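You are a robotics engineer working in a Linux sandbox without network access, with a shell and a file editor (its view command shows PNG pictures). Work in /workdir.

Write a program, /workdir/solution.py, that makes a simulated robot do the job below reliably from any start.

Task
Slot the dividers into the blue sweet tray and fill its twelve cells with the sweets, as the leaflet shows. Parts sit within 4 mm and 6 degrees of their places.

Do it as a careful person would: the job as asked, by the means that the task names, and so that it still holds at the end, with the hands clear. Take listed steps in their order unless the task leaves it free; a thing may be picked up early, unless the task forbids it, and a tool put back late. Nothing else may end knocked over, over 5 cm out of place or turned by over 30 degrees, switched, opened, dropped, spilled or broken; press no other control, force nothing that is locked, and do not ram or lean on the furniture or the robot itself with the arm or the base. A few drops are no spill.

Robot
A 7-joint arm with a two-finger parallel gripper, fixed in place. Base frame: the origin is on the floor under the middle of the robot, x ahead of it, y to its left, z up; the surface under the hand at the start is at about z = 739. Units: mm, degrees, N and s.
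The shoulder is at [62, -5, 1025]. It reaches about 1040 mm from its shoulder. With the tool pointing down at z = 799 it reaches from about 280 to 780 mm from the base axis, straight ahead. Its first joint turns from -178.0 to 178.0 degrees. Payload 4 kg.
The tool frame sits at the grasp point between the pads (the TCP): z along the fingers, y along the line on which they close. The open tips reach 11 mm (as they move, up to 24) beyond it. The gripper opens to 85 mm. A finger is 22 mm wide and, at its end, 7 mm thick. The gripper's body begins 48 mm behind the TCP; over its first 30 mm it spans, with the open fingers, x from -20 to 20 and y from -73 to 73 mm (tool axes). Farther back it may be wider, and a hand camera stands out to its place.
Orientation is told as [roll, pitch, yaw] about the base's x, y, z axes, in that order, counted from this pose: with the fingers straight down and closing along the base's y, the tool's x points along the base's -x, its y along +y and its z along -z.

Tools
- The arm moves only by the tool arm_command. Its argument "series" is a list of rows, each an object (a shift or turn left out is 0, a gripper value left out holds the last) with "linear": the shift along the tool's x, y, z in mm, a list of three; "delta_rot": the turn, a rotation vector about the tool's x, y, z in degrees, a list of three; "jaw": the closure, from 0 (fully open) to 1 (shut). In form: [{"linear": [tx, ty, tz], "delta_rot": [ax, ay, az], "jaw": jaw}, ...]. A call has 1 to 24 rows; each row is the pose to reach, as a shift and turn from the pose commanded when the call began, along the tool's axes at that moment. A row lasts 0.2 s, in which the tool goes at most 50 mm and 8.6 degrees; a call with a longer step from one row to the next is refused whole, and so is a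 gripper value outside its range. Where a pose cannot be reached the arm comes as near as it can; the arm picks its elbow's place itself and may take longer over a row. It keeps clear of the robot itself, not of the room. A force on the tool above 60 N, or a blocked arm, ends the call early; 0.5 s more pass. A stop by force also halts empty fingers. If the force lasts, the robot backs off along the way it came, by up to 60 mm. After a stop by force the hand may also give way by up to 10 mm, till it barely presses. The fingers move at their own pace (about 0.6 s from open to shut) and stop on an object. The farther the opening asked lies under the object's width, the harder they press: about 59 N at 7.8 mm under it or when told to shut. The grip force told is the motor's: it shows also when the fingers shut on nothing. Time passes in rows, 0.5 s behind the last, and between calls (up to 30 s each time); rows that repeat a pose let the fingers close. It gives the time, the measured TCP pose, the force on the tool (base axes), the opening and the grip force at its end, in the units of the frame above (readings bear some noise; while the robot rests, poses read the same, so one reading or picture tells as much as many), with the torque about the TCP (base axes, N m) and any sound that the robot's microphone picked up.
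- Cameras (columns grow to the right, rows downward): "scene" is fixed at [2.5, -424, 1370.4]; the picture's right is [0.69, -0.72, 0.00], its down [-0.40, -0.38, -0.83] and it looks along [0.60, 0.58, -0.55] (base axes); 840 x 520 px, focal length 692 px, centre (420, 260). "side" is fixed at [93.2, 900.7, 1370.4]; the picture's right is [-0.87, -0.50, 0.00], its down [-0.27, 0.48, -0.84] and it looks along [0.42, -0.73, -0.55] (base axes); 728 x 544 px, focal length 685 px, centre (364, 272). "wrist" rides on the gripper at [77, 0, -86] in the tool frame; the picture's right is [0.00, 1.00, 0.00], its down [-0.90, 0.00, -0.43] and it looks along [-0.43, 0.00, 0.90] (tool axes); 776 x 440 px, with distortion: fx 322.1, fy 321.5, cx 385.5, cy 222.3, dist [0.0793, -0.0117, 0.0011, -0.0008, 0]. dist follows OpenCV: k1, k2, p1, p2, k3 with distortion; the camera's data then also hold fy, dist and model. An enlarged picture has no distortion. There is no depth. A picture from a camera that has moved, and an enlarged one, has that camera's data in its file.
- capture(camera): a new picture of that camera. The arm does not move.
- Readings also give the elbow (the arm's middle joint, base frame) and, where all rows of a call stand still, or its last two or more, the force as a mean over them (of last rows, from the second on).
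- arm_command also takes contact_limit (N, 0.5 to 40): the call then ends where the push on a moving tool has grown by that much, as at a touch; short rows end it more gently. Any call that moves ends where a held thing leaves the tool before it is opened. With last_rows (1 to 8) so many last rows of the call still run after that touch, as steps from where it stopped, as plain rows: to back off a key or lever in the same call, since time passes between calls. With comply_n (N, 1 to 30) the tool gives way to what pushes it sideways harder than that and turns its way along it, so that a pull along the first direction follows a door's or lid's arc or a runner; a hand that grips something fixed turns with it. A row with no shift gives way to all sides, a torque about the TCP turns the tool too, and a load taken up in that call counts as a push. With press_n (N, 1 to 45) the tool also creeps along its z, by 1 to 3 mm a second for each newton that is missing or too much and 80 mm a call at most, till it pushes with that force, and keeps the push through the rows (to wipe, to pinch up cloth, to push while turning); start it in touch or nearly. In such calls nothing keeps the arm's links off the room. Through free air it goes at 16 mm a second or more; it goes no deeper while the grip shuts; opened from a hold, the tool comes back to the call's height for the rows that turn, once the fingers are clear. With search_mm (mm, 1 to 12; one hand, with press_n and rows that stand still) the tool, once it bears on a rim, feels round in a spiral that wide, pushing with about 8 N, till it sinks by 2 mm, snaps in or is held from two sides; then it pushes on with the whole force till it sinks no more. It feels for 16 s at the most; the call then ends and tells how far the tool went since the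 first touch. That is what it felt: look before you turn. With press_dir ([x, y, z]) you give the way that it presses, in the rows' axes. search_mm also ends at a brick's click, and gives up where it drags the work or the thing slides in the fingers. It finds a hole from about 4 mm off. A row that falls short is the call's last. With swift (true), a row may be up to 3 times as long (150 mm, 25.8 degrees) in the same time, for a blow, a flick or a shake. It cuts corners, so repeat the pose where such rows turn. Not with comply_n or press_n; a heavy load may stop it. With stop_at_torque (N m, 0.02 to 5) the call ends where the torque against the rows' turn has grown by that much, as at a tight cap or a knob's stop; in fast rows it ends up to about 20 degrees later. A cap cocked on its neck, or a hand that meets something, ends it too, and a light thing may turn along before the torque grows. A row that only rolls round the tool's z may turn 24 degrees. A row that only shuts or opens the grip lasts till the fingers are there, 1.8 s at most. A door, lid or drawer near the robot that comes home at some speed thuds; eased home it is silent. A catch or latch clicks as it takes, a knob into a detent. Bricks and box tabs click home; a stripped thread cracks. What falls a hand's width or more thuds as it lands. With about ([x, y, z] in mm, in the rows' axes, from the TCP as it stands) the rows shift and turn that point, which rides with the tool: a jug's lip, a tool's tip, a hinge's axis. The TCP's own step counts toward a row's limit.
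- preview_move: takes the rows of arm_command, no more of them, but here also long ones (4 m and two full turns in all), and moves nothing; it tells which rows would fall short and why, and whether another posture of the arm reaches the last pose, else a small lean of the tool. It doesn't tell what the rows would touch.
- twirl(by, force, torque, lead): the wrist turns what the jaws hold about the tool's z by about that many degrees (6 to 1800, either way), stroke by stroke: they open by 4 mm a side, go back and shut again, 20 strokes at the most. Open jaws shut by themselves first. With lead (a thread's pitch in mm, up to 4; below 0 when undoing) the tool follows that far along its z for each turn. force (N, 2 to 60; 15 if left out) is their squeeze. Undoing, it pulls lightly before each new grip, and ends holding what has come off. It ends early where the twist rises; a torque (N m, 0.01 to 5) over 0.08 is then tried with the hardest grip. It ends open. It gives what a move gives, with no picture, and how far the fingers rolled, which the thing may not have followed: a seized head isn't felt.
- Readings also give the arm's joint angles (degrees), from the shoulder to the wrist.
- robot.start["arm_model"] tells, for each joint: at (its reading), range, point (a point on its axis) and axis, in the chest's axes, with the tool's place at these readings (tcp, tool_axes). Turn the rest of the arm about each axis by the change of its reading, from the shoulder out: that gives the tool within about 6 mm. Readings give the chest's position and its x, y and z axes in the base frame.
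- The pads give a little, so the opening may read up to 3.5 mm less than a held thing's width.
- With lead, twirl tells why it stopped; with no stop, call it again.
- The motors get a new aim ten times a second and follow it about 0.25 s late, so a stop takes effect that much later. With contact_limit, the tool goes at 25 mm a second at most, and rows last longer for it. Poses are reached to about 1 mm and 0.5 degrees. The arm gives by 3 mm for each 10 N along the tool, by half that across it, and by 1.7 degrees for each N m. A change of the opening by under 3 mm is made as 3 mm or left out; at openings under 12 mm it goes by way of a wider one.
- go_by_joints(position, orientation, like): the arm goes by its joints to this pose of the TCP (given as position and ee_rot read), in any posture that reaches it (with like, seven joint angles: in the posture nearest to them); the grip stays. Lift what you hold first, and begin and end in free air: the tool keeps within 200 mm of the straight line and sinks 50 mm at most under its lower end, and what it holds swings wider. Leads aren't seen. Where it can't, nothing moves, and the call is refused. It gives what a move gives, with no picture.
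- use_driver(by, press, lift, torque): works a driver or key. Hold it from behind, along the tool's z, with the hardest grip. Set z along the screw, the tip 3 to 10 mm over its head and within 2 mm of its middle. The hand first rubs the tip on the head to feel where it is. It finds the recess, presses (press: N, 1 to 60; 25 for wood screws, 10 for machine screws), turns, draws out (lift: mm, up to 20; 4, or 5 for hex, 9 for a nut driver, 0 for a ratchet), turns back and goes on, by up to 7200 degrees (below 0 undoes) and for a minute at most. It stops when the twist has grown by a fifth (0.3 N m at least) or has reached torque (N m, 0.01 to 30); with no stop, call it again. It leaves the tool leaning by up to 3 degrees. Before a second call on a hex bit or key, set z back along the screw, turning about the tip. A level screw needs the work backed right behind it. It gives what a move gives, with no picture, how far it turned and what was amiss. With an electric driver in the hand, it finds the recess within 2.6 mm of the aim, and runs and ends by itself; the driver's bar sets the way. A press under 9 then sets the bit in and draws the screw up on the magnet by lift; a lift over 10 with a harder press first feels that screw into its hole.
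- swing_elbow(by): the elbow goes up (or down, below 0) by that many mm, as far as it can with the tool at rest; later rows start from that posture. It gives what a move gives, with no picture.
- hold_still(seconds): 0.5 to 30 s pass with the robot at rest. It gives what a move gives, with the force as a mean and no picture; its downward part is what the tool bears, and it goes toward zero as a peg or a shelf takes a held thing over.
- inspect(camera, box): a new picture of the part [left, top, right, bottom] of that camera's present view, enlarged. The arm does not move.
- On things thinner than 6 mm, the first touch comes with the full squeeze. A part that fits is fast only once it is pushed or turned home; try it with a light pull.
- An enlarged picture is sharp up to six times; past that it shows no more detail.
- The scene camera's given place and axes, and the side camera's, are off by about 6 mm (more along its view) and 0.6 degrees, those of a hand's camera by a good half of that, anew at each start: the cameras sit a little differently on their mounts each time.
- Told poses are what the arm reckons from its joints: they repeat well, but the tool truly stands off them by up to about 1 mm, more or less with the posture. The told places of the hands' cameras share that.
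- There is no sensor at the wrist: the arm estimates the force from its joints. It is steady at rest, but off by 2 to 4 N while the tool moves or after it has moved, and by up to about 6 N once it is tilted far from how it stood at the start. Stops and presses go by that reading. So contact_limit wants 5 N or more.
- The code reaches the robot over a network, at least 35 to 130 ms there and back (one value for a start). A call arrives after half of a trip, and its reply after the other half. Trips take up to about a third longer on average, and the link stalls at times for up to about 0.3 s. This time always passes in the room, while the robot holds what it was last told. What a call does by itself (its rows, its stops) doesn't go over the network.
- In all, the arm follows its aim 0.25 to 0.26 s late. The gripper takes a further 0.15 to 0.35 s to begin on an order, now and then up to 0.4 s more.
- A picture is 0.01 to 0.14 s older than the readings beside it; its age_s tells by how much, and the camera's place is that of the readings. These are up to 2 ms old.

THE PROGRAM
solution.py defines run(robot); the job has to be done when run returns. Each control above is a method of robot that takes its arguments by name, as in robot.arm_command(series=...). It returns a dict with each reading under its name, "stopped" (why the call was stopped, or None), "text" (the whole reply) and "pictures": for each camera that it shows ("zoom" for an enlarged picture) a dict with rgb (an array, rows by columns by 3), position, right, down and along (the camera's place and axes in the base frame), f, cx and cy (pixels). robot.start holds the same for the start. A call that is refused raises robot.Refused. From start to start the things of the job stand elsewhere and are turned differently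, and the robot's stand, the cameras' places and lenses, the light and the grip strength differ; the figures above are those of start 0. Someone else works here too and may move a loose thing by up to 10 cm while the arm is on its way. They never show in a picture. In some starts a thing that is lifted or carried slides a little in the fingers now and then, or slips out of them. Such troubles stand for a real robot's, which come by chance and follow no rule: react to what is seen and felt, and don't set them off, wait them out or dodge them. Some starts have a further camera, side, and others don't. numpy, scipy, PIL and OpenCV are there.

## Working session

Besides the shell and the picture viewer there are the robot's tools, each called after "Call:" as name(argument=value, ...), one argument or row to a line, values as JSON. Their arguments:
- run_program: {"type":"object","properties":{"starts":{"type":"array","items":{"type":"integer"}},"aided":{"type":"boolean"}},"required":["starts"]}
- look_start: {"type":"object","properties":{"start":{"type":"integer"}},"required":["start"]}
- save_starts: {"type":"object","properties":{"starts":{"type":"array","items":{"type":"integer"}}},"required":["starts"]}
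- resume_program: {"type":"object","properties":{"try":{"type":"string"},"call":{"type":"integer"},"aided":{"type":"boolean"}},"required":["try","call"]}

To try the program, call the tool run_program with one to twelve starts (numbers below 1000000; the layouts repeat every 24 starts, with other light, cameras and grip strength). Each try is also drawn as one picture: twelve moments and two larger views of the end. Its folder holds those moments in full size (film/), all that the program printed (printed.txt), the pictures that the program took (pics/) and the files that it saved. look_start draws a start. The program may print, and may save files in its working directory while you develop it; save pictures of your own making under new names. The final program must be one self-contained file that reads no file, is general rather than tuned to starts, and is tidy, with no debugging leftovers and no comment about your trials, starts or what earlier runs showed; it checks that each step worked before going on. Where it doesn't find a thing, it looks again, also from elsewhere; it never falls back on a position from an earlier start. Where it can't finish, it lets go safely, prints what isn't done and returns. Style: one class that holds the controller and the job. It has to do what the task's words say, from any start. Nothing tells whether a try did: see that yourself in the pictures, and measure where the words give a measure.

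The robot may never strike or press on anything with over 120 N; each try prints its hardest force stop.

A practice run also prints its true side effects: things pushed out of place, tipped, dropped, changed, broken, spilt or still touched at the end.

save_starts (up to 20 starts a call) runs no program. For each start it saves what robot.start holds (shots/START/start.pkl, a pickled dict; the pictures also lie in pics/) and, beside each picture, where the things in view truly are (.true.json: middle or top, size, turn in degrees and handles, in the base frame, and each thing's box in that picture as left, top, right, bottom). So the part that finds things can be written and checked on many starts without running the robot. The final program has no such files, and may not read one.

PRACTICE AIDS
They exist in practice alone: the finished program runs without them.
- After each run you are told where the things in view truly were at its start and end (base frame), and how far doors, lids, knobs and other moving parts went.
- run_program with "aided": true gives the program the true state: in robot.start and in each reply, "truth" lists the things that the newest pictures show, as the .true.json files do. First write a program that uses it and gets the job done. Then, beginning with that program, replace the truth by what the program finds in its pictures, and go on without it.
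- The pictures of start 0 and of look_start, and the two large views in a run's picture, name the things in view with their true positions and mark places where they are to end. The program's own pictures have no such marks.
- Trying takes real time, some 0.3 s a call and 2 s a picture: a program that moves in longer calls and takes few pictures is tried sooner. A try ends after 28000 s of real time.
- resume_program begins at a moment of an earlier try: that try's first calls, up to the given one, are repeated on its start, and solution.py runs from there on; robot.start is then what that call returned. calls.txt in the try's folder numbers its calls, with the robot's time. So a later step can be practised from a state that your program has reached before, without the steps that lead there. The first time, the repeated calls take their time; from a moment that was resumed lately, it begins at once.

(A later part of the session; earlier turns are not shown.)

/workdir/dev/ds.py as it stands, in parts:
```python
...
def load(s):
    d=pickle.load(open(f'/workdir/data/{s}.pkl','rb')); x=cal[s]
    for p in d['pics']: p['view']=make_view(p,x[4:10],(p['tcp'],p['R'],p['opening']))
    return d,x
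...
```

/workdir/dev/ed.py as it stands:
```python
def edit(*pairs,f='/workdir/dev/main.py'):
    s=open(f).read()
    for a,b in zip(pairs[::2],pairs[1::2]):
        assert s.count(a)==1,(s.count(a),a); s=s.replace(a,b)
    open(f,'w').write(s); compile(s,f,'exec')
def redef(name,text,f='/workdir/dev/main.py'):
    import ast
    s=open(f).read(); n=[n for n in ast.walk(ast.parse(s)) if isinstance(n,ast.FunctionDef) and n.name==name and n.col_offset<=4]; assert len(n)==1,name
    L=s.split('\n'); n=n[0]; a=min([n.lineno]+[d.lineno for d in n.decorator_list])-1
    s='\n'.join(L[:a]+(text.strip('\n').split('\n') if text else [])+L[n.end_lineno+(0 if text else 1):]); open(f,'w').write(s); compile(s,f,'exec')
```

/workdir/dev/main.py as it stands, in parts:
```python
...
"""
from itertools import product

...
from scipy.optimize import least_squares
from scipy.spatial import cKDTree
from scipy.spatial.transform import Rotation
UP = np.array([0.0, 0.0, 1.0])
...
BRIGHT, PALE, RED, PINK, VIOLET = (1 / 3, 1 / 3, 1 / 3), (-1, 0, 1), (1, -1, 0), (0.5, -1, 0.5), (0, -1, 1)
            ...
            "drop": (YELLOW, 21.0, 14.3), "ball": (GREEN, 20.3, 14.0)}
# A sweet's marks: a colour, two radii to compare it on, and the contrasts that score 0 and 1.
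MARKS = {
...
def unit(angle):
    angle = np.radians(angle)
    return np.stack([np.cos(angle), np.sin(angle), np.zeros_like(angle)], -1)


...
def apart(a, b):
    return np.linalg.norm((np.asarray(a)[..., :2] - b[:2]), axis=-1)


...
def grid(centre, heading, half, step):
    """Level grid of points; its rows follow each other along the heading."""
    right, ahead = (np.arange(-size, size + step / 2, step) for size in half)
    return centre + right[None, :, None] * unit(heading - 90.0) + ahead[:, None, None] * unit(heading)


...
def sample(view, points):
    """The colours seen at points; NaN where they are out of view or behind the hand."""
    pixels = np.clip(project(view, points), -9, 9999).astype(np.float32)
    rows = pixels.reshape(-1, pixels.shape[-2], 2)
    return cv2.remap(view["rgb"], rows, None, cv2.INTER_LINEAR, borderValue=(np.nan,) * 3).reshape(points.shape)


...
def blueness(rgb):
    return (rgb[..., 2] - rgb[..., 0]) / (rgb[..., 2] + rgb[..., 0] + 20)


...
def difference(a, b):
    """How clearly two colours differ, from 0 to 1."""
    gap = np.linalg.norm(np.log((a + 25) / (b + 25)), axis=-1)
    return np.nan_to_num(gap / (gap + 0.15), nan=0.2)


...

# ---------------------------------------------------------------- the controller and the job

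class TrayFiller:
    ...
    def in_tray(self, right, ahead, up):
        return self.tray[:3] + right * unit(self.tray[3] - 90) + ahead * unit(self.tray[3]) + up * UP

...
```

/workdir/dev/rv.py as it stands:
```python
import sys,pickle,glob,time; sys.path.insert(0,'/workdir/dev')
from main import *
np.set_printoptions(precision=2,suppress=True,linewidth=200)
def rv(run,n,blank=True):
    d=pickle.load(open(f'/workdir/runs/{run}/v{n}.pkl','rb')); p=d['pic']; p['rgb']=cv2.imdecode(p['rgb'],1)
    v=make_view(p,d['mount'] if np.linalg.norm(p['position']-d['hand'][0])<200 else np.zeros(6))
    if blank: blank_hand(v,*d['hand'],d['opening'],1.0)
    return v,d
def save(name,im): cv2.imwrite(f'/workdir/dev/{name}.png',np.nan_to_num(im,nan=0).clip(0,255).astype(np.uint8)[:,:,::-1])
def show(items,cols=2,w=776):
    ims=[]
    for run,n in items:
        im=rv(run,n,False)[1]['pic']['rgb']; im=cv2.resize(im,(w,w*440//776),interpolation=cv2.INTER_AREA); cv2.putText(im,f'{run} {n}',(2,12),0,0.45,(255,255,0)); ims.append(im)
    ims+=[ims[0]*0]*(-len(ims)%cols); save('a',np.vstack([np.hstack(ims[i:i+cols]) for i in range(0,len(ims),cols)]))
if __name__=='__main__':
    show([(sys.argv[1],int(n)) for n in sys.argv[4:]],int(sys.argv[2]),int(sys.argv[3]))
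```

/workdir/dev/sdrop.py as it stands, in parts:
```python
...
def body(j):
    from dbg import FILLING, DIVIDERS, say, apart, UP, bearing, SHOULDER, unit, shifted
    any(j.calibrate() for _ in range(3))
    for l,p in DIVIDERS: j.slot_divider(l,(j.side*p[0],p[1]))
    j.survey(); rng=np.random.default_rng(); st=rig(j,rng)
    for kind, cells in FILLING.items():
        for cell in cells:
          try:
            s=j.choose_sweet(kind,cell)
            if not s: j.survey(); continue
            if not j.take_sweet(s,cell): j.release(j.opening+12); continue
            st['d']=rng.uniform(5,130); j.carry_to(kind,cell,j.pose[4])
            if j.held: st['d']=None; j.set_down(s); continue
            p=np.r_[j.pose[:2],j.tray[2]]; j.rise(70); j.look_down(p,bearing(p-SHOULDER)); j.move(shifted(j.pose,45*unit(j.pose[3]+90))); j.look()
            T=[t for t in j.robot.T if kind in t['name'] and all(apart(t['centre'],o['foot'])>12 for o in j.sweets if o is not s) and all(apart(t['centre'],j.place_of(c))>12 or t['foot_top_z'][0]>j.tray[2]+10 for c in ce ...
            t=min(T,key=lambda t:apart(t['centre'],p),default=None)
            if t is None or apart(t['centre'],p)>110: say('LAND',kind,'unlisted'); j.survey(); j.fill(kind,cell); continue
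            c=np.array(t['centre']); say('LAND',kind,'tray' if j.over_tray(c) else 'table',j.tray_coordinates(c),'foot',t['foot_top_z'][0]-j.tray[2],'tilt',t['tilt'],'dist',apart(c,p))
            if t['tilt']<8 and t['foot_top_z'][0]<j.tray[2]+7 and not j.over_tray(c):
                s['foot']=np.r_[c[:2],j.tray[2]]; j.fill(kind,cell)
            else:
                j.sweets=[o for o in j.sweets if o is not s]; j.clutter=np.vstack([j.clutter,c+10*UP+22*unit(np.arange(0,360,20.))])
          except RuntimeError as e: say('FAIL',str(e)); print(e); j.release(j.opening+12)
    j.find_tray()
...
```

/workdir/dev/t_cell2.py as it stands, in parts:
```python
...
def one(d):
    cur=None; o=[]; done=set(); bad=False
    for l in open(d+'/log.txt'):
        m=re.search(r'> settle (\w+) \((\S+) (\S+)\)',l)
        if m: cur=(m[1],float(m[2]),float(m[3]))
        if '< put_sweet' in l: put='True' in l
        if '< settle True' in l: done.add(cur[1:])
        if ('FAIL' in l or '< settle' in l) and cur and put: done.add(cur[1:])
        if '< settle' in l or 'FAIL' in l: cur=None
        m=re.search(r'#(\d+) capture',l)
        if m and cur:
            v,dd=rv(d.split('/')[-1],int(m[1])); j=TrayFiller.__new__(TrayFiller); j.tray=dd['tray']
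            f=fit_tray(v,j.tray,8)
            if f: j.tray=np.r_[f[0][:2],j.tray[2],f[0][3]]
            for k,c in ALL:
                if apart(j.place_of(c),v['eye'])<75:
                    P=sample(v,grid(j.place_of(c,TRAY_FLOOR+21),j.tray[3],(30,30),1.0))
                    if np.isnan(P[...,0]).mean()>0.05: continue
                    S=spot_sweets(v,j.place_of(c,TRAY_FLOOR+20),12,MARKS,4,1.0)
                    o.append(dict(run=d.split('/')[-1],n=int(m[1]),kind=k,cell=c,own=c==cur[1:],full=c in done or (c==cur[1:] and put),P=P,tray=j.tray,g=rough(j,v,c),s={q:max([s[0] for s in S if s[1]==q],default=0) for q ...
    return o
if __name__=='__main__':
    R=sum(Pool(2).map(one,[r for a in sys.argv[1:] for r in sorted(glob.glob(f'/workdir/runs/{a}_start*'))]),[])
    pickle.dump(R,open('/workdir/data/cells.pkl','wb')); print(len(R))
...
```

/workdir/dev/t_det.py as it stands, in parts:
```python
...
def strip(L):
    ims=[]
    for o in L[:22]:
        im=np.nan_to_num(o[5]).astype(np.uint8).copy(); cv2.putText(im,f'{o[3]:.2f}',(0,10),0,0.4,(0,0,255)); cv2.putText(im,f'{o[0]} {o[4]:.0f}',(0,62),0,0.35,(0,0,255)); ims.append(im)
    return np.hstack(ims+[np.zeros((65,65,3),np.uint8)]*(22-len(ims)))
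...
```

```bash
cd /workdir/dev; cat > t_land.py <<'E'
from rv import *
import re
def cases(runs):
    o=[]
    for d in [d for a in runs for d in sorted(glob.glob(f'/workdir/runs/{a}_start*'))]:
        caps=[]
        for l in open(d+'/log.txt'):
            m=re.search(r'#(\d+) capture',l)
            if m: caps.append(int(m[1]))
            if l.strip().startswith('LAND'):
                w=l.replace('[',' ').replace(']',' ').split()
                o.append(dict(run=d.split('/')[-1],caps=caps[-2:],kind=w[1],where=w[2],xyz=None if w[2]=='unlisted' else np.array(w[3:6],float),tilt=None if w[2]=='unlisted' else float(w[9])))
    return o
if __name__=='__main__':
    ims=[]
    for c in cases(sys.argv[1:]):
        if c['tilt']==0 and c['where']=='table': continue
        v,d=rv(c['run'],c['caps'][0]); j=TrayFiller.__new__(TrayFiller); j.tray=d['tray']
        if c['xyz'] is None: p=np.r_[v['eye'][:2],j.tray[2]+25]; h=120
        else: p=j.in_tray(*c['xyz'])+8*UP; h=45
        im=np.nan_to_num(sample(v,grid(p,j.tray[3],(h,h),h/90)))[::-1][:180,:180].copy(); cv2.putText(im,f"{c['run'][-3:]} {c['caps'][0]} {c['kind'][:2]} {c['tilt']}",(2,12),0,0.42,(255,255,0)); ims.append(im)
    ims+=[ims[0]*0]*(-len(ims)%8); save('a',np.vstack([np.hstack(ims[i:i+8]) for i in range(0,len(ims),8)]))
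E
python t_land.py 034
```

```text
(no output)
```

View /workdir/dev/a.png

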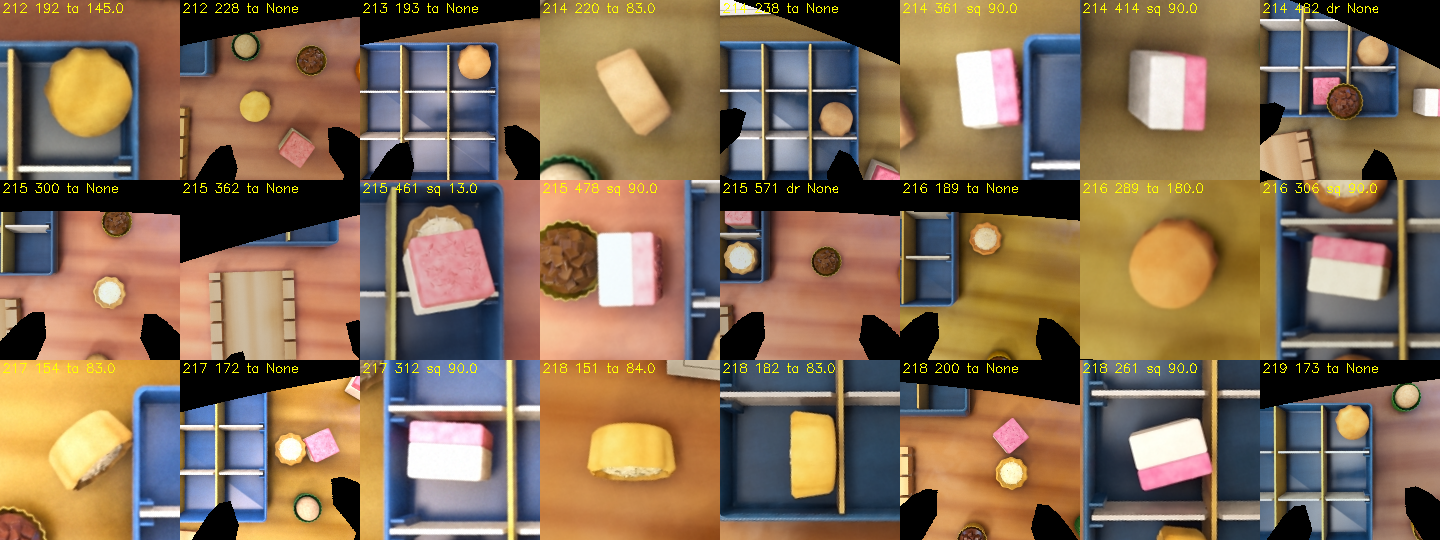

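```bash
cd /workdir/dev
sed -n 469,573p main.py; sed -n '/def look_round/,/def off_centre/p' main.py; python - <<'E'
from rv import *
v,d=rv('034_start215',571); seen=set()
for r,n in (('034_start215',571),('034_start215',478),('034_start212',228),('034_start214',220),('034_start218',200)):
  for t in rv(r,n)[1]['truth']:
    if t['name'] not in seen and t['tilt']==0 and 'div' not in t['name'] and 'tray' not in t['name']: seen.add(t['name']); print({k:t[k] for k in t if k not in('box',)})
E
```

```text
def difference(a, b):
    """How clearly two colours differ, from 0 to 1."""
    gap = np.linalg.norm(np.log((a + 25) / (b + 25)), axis=-1)
    return np.nan_to_num(gap / (gap + 0.15), nan=0.2)


def edge_strength(view, points, across):
    across = across / np.linalg.norm(across, axis=-1, keepdims=True)
    return difference(sample(view, points + across), sample(view, points - across)).mean(-1)


def spot_edges(views, centre, length):
    """The two ends of each of the clearest straight edges of about this length round a point."""
    lines, n = [], int(length / 5)
    for turn in np.arange(0, 180, 0.6):
        points = grid(centre, turn, (300, 250), 1.0)[:, ::5]
        rgb = sample(views[0], points)
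        edge = difference(np.roll(rgb, 1, 0), np.roll(rgb, -1, 0))
        line = 2 * ndimage.uniform_filter1d(edge, n, 1) - ndimage.uniform_filter1d(edge, n + 10, 1) * (n + 10) / n
        peaks = (line == ndimage.maximum_filter(line, (5, n))) & (line > 0.25)
        lines += [(score, point + np.outer([-0.5, 0.5], length * unit(turn - 90))) for score, point in zip(line[peaks], points[peaks])]
    lines = np.array([ends for _, ends in sorted(lines, key=lambda line: -line[0])])
    levels = np.array(list(product(np.arange(-21, 31, 1.5), repeat=2)))[..., None]
    for _ in range(40):
        if not len(lines):
            return
        rays = views[0]["eye"] - lines[0]
        ends = lines[0] + levels * rays / rays[:, 2:]
        points = np.linspace(ends[:, 0], ends[:, 1], 24, axis=1)
        yield ends[sum(edge_strength(view, points, np.cross(ends[:, :1] - ends[:, 1:], points - view["eye"]))
                       for view in views[1:]).argmax()]
        aside = (lines - lines[0, 0]) @ np.cross(UP, lines[0, 1] - lines[0, 0]) / length
        lines = lines[(np.abs(aside).max(1) > 12) | (np.abs(aside.mean(1)) > 3)]


def plate_axes(plates):
    """Length, height and thickness directions of loose dividers given as [x, y, z, heading, pitch, roll]."""
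    return np.moveaxis(Rotation.from_euler("ZYX", plates[..., 3:], degrees=True).as_matrix(), -1, 0)


def plate_outline(plate, length):
    spots = np.array(list(product(np.linspace(-length / 2, length / 2, 40), (-PLATE_HEIGHT / 2, 0, PLATE_HEIGHT / 2))))
    return plate[:3] + spots @ plate_axes(plate)[:2]


def plate_scores(views, plates, length):
    """How well outline, plain face and notches of each of these loose dividers show in the views."""
    centre, (along, down, normal) = plates[:, None, :3], plate_axes(plates)[:, :, None]
    spine = np.linspace(4 - length / 2, length / 2 - 4, 22)[:, None] * along
    corners = centre + np.array([[14], [14], [-14], [-14]]) * down + np.array([[1.2], [-1.2], [1.2], [-1.2]]) * normal
    notches = centre + np.array(NOTCHES[length]) @ np.concatenate([along, down], 1)
    total = 0
    for view in views:
        across = np.cross(along, centre - view["eye"])
        aside = ((corners - centre) * across).sum(-1, keepdims=True)
        left, right = (np.take_along_axis(corners, (side * aside).argmax(1)[:, None], 1) for side in (-1, 1))
        end = left + np.linspace(0.1, 0.9, 5)[:, None] * (right - left)
        face = sample(view, np.concatenate([end[:, 1:2] + spine, end[:, 3:4] + spine], 1))
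        total += sum(edge_strength(view, corner + spine, across) for corner in (left, right))
        total += 0.4 * sum(edge_strength(view, end + side * length / 2 * along, along) for side in (-1, 1))
        total += 0.5 * np.minimum(*(difference(sample(view, notches), sample(view, notches + side * along)) for side in (-6, 6))).mean(1)
        total -= difference(face, np.roll(face, 27, 1)).mean(1) + (blueness(face) > 0.12).mean(1)
    return total / len(views)


def fit_plate(views, plate, length):
    """The score and the pose of the loose divider that fits best near a guess, or farther along its length."""
    spread = np.random.default_rng(0).normal(size=(16, 150, 6)) * [2.0, 2.0, 2.0, 0.8, 1.0, 8.0]
    for count, offsets in enumerate(spread):
        plates = plate + 0.87 ** count * offsets
        plate = plates[plate_scores(views, plates, length).argsort()[-8:]].mean(0)
        if count % 6 == 3:
            plates = plate + [[*shift * plate_axes(plate)[0], 0, 0, flip] for shift in range(-70, 71, 2) for flip in (0, 180)]
            scores = plate_scores(views, plates, length)
            plate = plates[scores.argmax()]
    return scores.max(), plate


def unaccounted(plates, tops):
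    """Which of these loose dividers share no edge with the standing ones, whose top edges are given as points."""
    along, down, _ = plate_axes(plates)
    edges = np.array([[plates[:, :3] + side * down + shift * along for shift in (-50, 50)] for side in (-14, 14)])
    return cKDTree(tops).query(edges)[0].max(1).min(0) > 4.5


def spot_plate(views, centre, length, tops):
    """The pose of the likeliest loose divider round a point, or None."""
    guesses = []
    for start, end in spot_edges(views, centre, length):
        shifts, rolls, sides = np.array(list(product(range(-12, 13, 3), range(0, 360, 6), (-14, 14))), float).T
        plates = np.zeros((len(rolls), 6))
        plates[:, 3:5] = bearing(end - start), np.degrees(np.arctan2(start[2] - end[2], apart(start, end)))
        plates[:, 5] = rolls
        along, down, _ = plate_axes(plates)
        plates[:, :3] = (start + end) / 2 + shifts[:, None] * along + sides[:, None] * down
        lowest = plates[:, 2] - 14 * np.abs(down[:, 2]) - 70 * np.abs(along[:, 2])
        plates = plates[unaccounted(plates, tops) & (lowest > centre[2] - 24)]
        if len(plates):
            scores = plate_scores(views, plates, length)
            guesses.append((scores.max(), plates[scores.argmax()]))
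    fits = [fit_plate(views, plate, length) for _, plate in sorted(guesses, key=lambda guess: -guess[0])[:5]]
    return max((fit for fit in fits if unaccounted(fit[1][None], tops)), key=lambda fit: fit[0], default=(0, None))[1]

    def look_round(self, point, heading, height):
        """Three views of a point from different sides."""
        right, ahead = unit(heading - 90), unit(heading)
        right *= np.sign(right @ (SHOULDER - point))
        return [self.look_from(point + height * (UP + aside * right + beyond * ahead), heading, 20 - 50 * beyond)
                for aside, beyond in ((0, 0), (0.2, 0.35), (0.2, -0.35))]

    def find_plate(self, length, guess):
        """The pose of the loose divider: near a guess, else where a search finds it."""
        def guesses():
            yield guess
            for right, ahead in ((0, -150), (0, -30), (130, -130), (-130, -130)):
                centre = self.in_tray(right, ahead, 20)
                yield spot_plate(self.look_round(centre, self.tray[3], 290), centre, length, self.standing_edges())

        self.find_tray()
        for plate in guesses():
            if plate is not None:
                out = bearing(plate[:3] - SHOULDER)
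                score, plate = fit_plate(self.look_round(plate[:3], out + wrap(plate[3] + 90 - out, 180), 220), plate, length)
                if score > 1.35 and unaccounted(plate[None], self.standing_edges()):
                    return plate
        raise RuntimeError("a divider that has fallen was not found")

    def surroundings(self, plate, length):
        """Points on all that stands round a loose divider, and on the floors under it."""
        def on_rack(shift, half, height):
            centre = np.r_[self.rack[:2], self.tray[2] + height] + shift * unit(self.rack[3] + 90)
            return grid(centre, self.rack[3], half, 4.25).reshape(-1, 3)

        base = on_rack(0, RACK_HALF, RACK_FLOOR)
        combs = [on_rack(end * (RACK_HALF[0] - COMB_WIDTH / 2), (COMB_WIDTH / 2, RACK_HALF[1]), COMB_TOP) for end in (-1, 1)]
        known = np.vstack([base, self.standing_edges(), plate_outline(plate, length)])
        self.clutter = self.clutter[cKDTree(known[:, :2]).query(self.clutter[:, :2])[0] > 20]
        things = [self.obstacles(None), *combs, base - 4 * UP, self.standing_edges(), self.standing_edges() - 12 * UP,
                  frame(self.in_tray(0, 0, 15), self.tray[3], TRAY_HALF - 3)]
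        floors = [base, grid(self.in_tray(0, 0, TRAY_FLOOR), self.tray[3], TRAY_HALF, 5.0),
                  grid(np.r_[plate[:2], self.tray[2]], 0.0, (140, 140), 5.0)]
        return np.vstack(things), np.vstack([floor.reshape(-1, 3) for floor in floors])

    def off_centre(self, shift):
{'name': 'coconut tart', 'centre': [769.0, 107.0, 751.0], 'size': [44.0, 44.0, 22.0], 'yaw': -22.0, 'tilt': 0, 'foot_top_z': [740.0, 762.0]}
{'name': 'coconut drop', 'centre': [722.0, 216.0, 750.0], 'size': [42.0, 41.0, 28.0], 'yaw': 90.0, 'tilt': 0, 'foot_top_z': [736.0, 764.0]}
{'name': 'pink coconut square', 'centre': [623.0, 15.0, 754.0], 'size': [35.0, 35.0, 28.0], 'yaw': 77.0, 'tilt': 0, 'foot_top_z': [740.0, 767.0]}
{'name': 'tamarind ball', 'centre': [642.0, 226.0, 751.0], 'size': [40.0, 39.0, 30.0], 'yaw': 27.0, 'tilt': 0, 'foot_top_z': [736.0, 766.0]}
```

```bash
cd /workdir/dev; cat > t_prof.py <<'E'
from rv import *
PROF={'tart':[(19.3,0),(22,19),(20,21)],'drop':[(17,0),(20.6,14.3),(14,22),(6,27)],'ball':[(16,0),(19.8,14),(13,23),(8,28),(3,30)],'square':[(24,0),(24,27)]}
best={k:[] for k in PROF}
for f in glob.glob('/workdir/runs/033_start20[0345]/v*.pkl'):
    d=pickle.load(open(f,'rb')); p=d['pic']
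    if d['tray'] is None or p['position'][2]>d['tray'][2]+160: continue
    for t in d['truth'] or []:
        k=t['name'].split()[-1]; c=np.array(t['centre'])
        if k in PROF and t['foot_top_z'][0]<d['tray'][2]+2:
            r=c-p['position']; x,y,z=r@p['right'],r@p['down'],r@p['along']
            if z>0 and abs(x/z)<1.0 and -0.55<y/z<0.1: best[k].append((-r[2]/np.linalg.norm(r),f.split('/')[-2],int(f.split('/v')[-1][:-4]),t))
rows=[]
for k in ('tart','drop','ball'):
    ims=[]
    for _,run,n,t in sorted(best[k],key=lambda b:b[0])[:3]:
        v,d=rv(run,n); c=np.array(t['centre']); foot=np.r_[c[:2],t['foot_top_z'][0]]
        r=(c-v['eye'])/np.linalg.norm(c-v['eye']); a=np.cross(r,UP); a/=np.linalg.norm(a); b=np.cross(r,a); g=np.arange(-30,30,0.3)
        im=np.nan_to_num(sample(v,c+g[None,:,None]*a+g[:,None,None]*b)).copy(); ims.append(im.copy())
        P=np.vstack([foot+z*UP+q*unit(np.arange(0,360,10.)) for q,z in PROF[k]]); P=v['eye']+(P-v['eye'])*(np.linalg.norm(c-v['eye'])/((P-v['eye'])@r))[:,None]
        px=((np.c_[(P-c)@a,(P-c)@b]+30)/0.3).round().astype(np.int32); cv2.polylines(im,[cv2.convexHull(px)],True,(0,255,255)); ims.append(im)
    rows.append(np.hstack(ims))
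save('a',np.vstack(rows))
E
python t_prof.py
```

```text
Traceback (most recent call last):
  File "/workdir/dev/t_prof.py", line 22, in <module>
    save('a',np.vstack(rows))
             ~~~~~~~~~^^^^^^
ValueError: all the input array dimensions except for the concatenation axis must match exactly, but along dimension 1, the array at index 0 has size 800 and the array at index 2 has size 1200
```

View /workdir/dev/a.png

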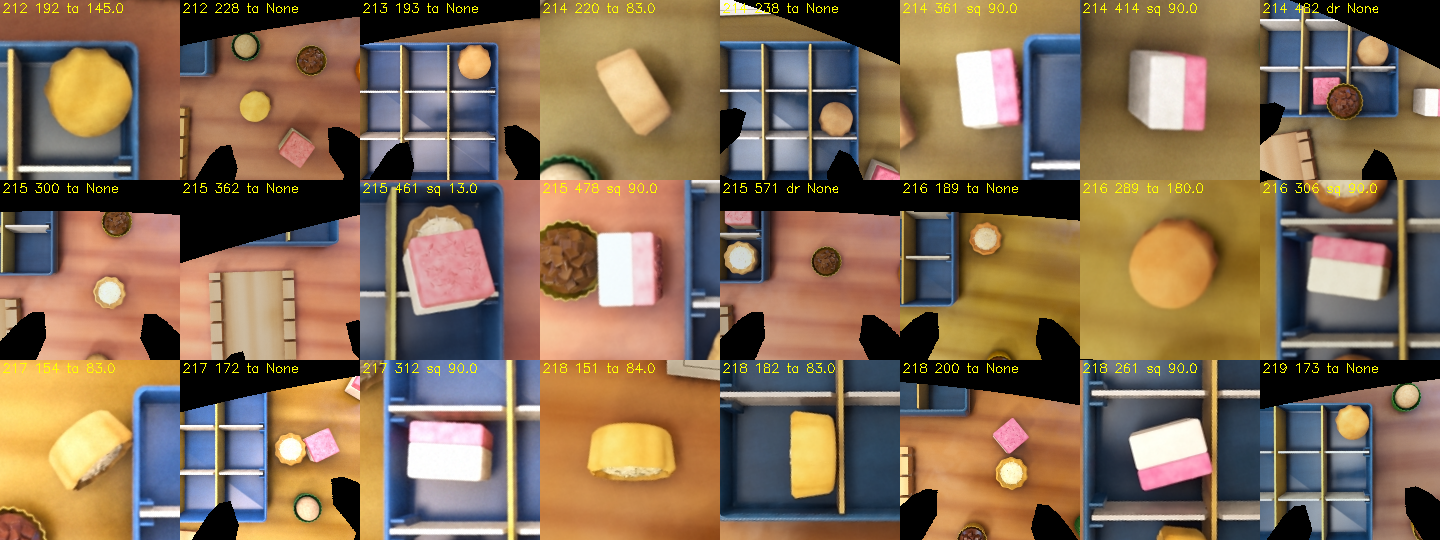

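```bash
cd /workdir/dev; sed -i 's/033_start20\[0345\]/033_start2*/; s/\[:3\]:$/[:2]:/' t_prof.py; python t_prof.py && echo ok
```

```text
ok
```

View /workdir/dev/a.png

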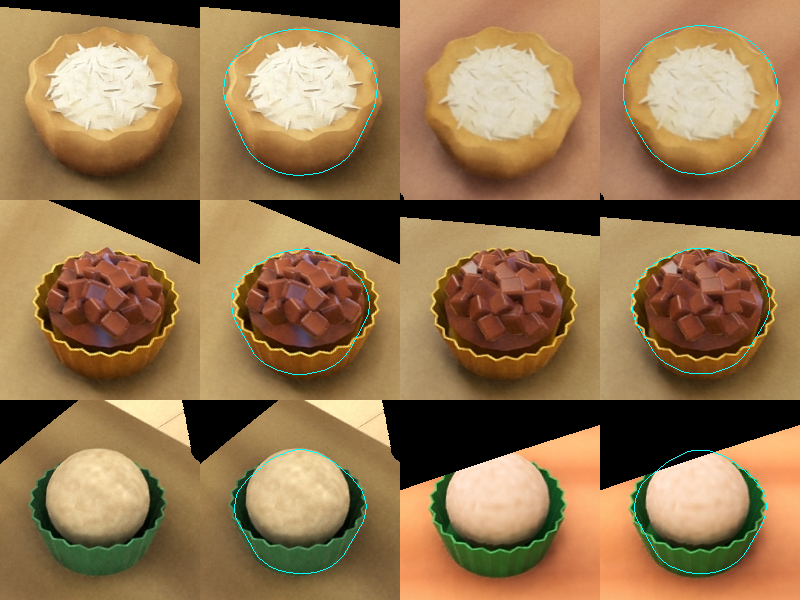

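```bash
cd /workdir/dev; python - <<'E'
from ed import *
edit('from scipy.spatial import cKDTree','from scipy.spatial import ConvexHull, cKDTree',
'from itertools import product','from functools import cache\nfrom itertools import product',
'''# A sweet's marks:''','''# A sweet's shape as (radius, height) of rings, and the colour in which its topping stands out, and by how much.
PROFILES = {"tart": [(19.3, 0), (22, 19), (20.5, 21.5)], "square": [(24.3, 0), (24.3, 27)],
            "drop": [(17, 0), (20.6, 14.3), (14, 22), (6, 27)], "ball": [(16, 0), (19.8, 14), (13, 23), (5, 29.5)]}
TOPPINGS = {"tart": (PALE, 0.45), "square": (PINK, 0.14), "drop": (PINK, 0.22), "ball": (PINK, 0.3)}
# A sweet's marks:''',
'''# ---------------------------------------------------------------- the controller and the job
''','''@cache
def shape(kind):
    """Corners of a sweet about its middle; points on its skin, their normals, and which are topping."""
    spokes, middle = unit(np.arange(45, 405, 90 if kind == "square" else 22.5)), PROFILES[kind][-1][1] / 2
    corners = np.vstack([radius * spokes + (height - middle) * UP for radius, height in PROFILES[kind]])
    planes, levels = ConvexHull(corners).equations, np.linspace(-0.995, 0.995, 160)[:, None]
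    rays = levels * UP + np.sqrt(1 - levels ** 2) * unit(137.5 * np.arange(160))
    nearness = rays @ planes[:, :3].T / -planes[:, 3]
    skin = rays / nearness.max(1, keepdims=True)
    topping = (skin[:, 2] + middle > 17) & ((apart(skin, UP) < 16) | (kind == "square"))
    return corners, skin, planes[nearness.argmax(1), :3], topping


def body_scores(views, kind, centres, turns, blur):
    """How well the outline and the topping of a sweet show in the views at each of these poses."""
    corners, skin, normals = (part @ turns.inv().as_matrix() for part in shape(kind)[:3])
    (colour, contrast), spokes, centres = TOPPINGS[kind], unit(np.arange(0, 360, 9.0))[:, :2], centres[:, None]
    total = 0
    for view in views:
        sight = view["eye"] - centres.mean((0, 1))
        across = spokes @ np.linalg.svd(sight[None])[2][1:]
        support = (corners @ across.T).max(1)
        reach = 1 / (spokes @ spokes.T / support[:, None]).max(2, keepdims=True)
        inside, outside = (sample(view, centres + (reach + side * blur) * across) for side in (-1, 1))
        rgb = sample(view, centres + skin)
        weight = np.maximum(normals @ sight / np.linalg.norm(sight) - 0.1, 0) * ~np.isnan(rgb[..., 0]) + 1e-6
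        stain = np.nan_to_num(np.log(rgb + 25) @ np.float32(colour)) / contrast - shape(kind)[3]
        stain = (stain - np.average(stain, 1, weight)[:, None]) ** 2
        total += difference(inside, outside).mean(1) - 0.5 * np.average(stain / (stain + 0.25) + (blueness(rgb) > 0.1), 1, weight)
    return total / len(views)


def fit_body(views, kind, guess, table):
    """Score, middle and turn of the sweet that lies anyhow within 30 mm of a guess, bred from random poses."""
    random, flips = np.random.default_rng(0), Rotation.create_group("O")
    centres = np.r_[guess[:2], table] + random.uniform((-28, -28, 10), (28, 28, 50), (6000, 3))
    turns = Rotation.random(len(centres), random)
    for scale in np.geomspace(4, 0.4, 24):
        scores = body_scores(views, kind, centres, turns, max(scale, 1.3))
        scores -= 0.02 * np.maximum(table - 2 - centres[:, 2] - (turns.as_matrix()[:, 2] @ shape(kind)[0].T).min(1), 0)
        best = scores.max(), centres[scores.argmax()], turns[scores.argmax()]
        parents = random.choice(scores.argsort()[-int(20 * scale):], 500)
        steps = random.normal(size=(2, 500, 3)) * random.uniform(0, scale, (500, 1))
        flip = np.where(random.random(500) < 0.3, random.integers(24, size=500), flips.magnitude().argmin())
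        centres, turns = centres[parents] + steps[0], turns[parents] * Rotation.from_rotvec(0.1 * steps[1]) * flips[flip]
    return best


# ---------------------------------------------------------------- the controller and the job
''')
E
cat > t_body.py <<'E'
from t_land import *
from multiprocessing import Pool
def draw(v,kind,c,R,txt,h=42,n=140):
    r=(c-v['eye'])/np.linalg.norm(c-v['eye']); a=np.cross(r,[1,0,0.]); a/=np.linalg.norm(a); b=np.cross(r,a); g=np.linspace(-h,h,n)
    im=np.nan_to_num(sample(v,c+g[None,:,None]*a+g[:,None,None]*b)).copy()
    def px(P):
        P=v['eye']+(P-v['eye'])*(np.linalg.norm(c-v['eye'])/((P-v['eye'])@r))[:,None]; return ((np.c_[(P-c)@a,(P-c)@b]+h)*(n-1)/2/h).round().astype(np.int32)
    cv2.polylines(im,[cv2.convexHull(px(c+R.apply(shape(kind)[0])))],True,(0,255,255)); cv2.polylines(im,[px(np.array([c,c+22*R.apply(UP)]))],False,(0,255,0))
    cv2.putText(im,txt,(2,10),0,0.36,(255,255,0)); return im
def one(c):
    V=[rv(c['run'],n) for n in c['caps']]; j=TrayFiller.__new__(TrayFiller); j.tray=V[0][1]['tray']; V=[v[0] for v in V]
    p=j.in_tray(*c['xyz']); t=time.time()
    s,m,R=fit_body(V,c['kind'],p+np.random.default_rng(c['caps'][0]).uniform(-15,15,3),j.tray[2]); tilt=np.degrees(np.arccos(R.apply(UP)[2]))
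    return f"{c['run'][-3:]} {c['kind']} s {s:.2f} err {(m-p).round(1)} tilt {tilt:.0f}/{c['tilt']:.0f} {time.time()-t:.1f}s",draw(V[0],c['kind'],m,R,f"{s:.2f} {tilt:.0f}/{c['tilt']:.0f} e{np.linalg.norm(m-p):.1f}")
if __name__=='__main__':
    C=[c for c in cases(sys.argv[1:]) if c['xyz'] is not None]; C=sorted(C,key=lambda c:(c['tilt']==0,c['kind'] in('tart','square')))[:20]
    O=Pool(2).map(one,C); print(O[0][0]); ims=[o[1] for o in O]
    ims+=[ims[0]*0]*(-len(ims)%10); save('a',np.vstack([np.hstack(ims[i:i+10]) for i in range(0,len(ims),10)]))
E
export OMP_NUM_THREADS=1; time python t_body.py 034
```

```text
212 tart s 0.85 err [-0.8  2.   5.8] tilt 163/145 1.5s
real	0m14.933s
user	0m24.610s
sys	0m1.726s
```

View /workdir/dev/a.png

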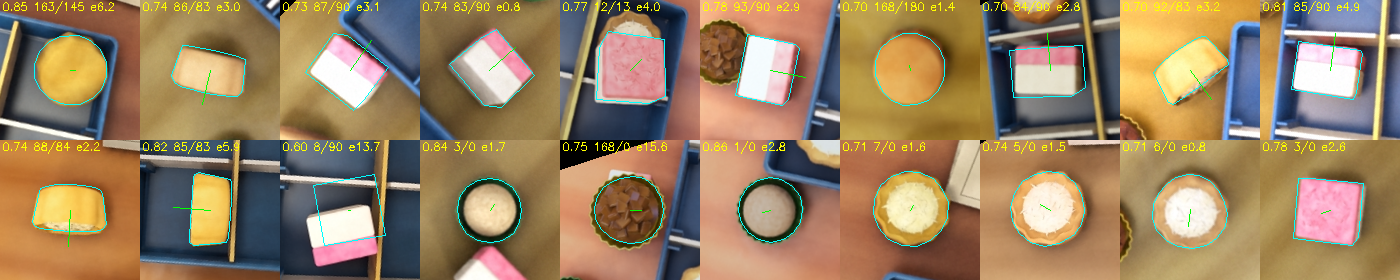

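```bash
cd /workdir/dev; sed -n '/def pinch_divider/,/def look_round/p' main.py | sed -n '/def press_home/,$p'; sed -n '/def push/,/# ---.*sweets/p' main.py
```

```text
    def press_home(self, top, heading, lean):
        """Presses on a divider's top edge with shut fingers; returns how far it stands above that point."""
        pose = pose_at(top, heading, lean, np.array([-9 * np.sign(lean), 0, tip_reach(0)]))
        self.travel(shifted(pose, 18 * UP), opening=0)
        self.move(shifted(pose, -3 * UP), touch=10, stride=4)
        proud = self.hand()[0][2] - pose[2]
        self.rise(50)
        return proud

    def divider_seated(self, view, length, place):
        top = self.in_tray(*CELL * np.array(place), TRAY_FLOOR + PLATE_HEIGHT)
        direction = self.tray[3] + 90 * (length == LONG)
        centre, found, share = fit_edge(view, top, direction, length)
        return share > 0.5 and apart(centre, top) < 2 and abs(found - direction) < 1.5

    def let_go_of_divider(self):
        """Opens and lifts the hand; False if the divider clung to a pad and is in the hand again."""
        load = self.load
        self.release(16)
        return not self.pinch_divider(0, load)

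    def slot_divider(self, length, place):
        top, turn = self.place_of(place, GRID_TOP), 90.0 * self.side * (length == LONG)
        lean = min(range(0, 31, 2), key=lambda lean: beyond_reach(
            pose_at(top + 25 * UP + 8 * unit(bearing(top - SHOULDER)), self.tray[3] + turn, lean - 4, np.zeros(3))))
        self.slot -= 1
        self.take_divider(lean)
        for _ in range(5):
            if not self.held:
                self.retrieve_divider(length, lean)
            for sweep in (2.0, 5.0):
                if self.held and self.insert_divider(length, place, turn, lean, sweep) and self.let_go_of_divider():
                    top = self.place_of(place, GRID_TOP) - 15 * (length == LONG) * unit(self.tray[3] + turn)
                    if self.press_home(top, self.tray[3] + turn, lean) < 3 and self.divider_seated(self.find_tray(), length, place):
                        self.slotted.append((length, place))
                        return
                self.rise(62, stride=10)
            if self.held:
                self.load = self.load - PLATE_HEIGHT * tool_axes(0, lean)[2]
                self.lay_on_tray(0, lean, 25)
        raise RuntimeError("a divider does not go into its slots")

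    # ------------------------------------------------------------ a divider that has fallen

    def standing_edges(self):
        """Points along the top edges of the dividers that stand in the rack and in the tray."""
        edges = [row(self.in_rack(slot), self.rack[3] + 90, RACK[slot]) for slot in range(self.slot)]
        return np.vstack(edges + [row(self.place_of(place, GRID_TOP), self.tray[3] + 90 * (length == LONG), length)
                                  for length, place in self.slotted])

    def look_round(self, point, heading, height):
    def push(self, first, last):
        self.travel(into_reach(shifted(first, 45 * UP), -5), opening=0)
        self.move(first, touch=6, stride=4)
        self.move(self.pose + last - first, touch=8, stride=4)

    def retrieve_divider(self, length, lean):
        """Picks up a divider that has fallen, so that it hangs upright in the hand."""
        self.rise(50)
        if self.back_in_rack(self.slot):
            self.take_divider(lean)
            return
        self.survey()
        guess = None
        for _ in range(12):
            if self.slot:
                self.track_rack(0)
            plate, guess = self.find_plate(length, guess), None
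            things, floors = self.surroundings(plate, length)
            face_cost, faces = self.plan_face_grasp(plate, length, np.vstack([things, floors]))
            edge_cost, edges = self.plan_edge_grasp(plate, length, things)
            if min(face_cost, edge_cost) > NO_ROOM:
                self.push(*self.plan_push(plate, length, things, floors))
                guess = plate
            elif face_cost > min(edge_cost + 25, NO_ROOM):
                if self.take_by_edges(plate, *edges):
                    guess = self.lay_on_tray(PLATE_HEIGHT / 2, 0, 0)
            elif self.take_by_faces(plate, *faces):
                if plate_axes(plate)[1] @ self.hand()[1][:, 2] < 0:
                    guess = self.lay_on_tray(PLATE_HEIGHT, 0, -25)
                elif self.regrip(lean):
                    return
            self.release(max(self.opening + 9, 16) if self.held else self.opening)
        raise RuntimeError("a divider that has fallen could not be picked up")

    # ------------------------------------------------------------ sweets
```

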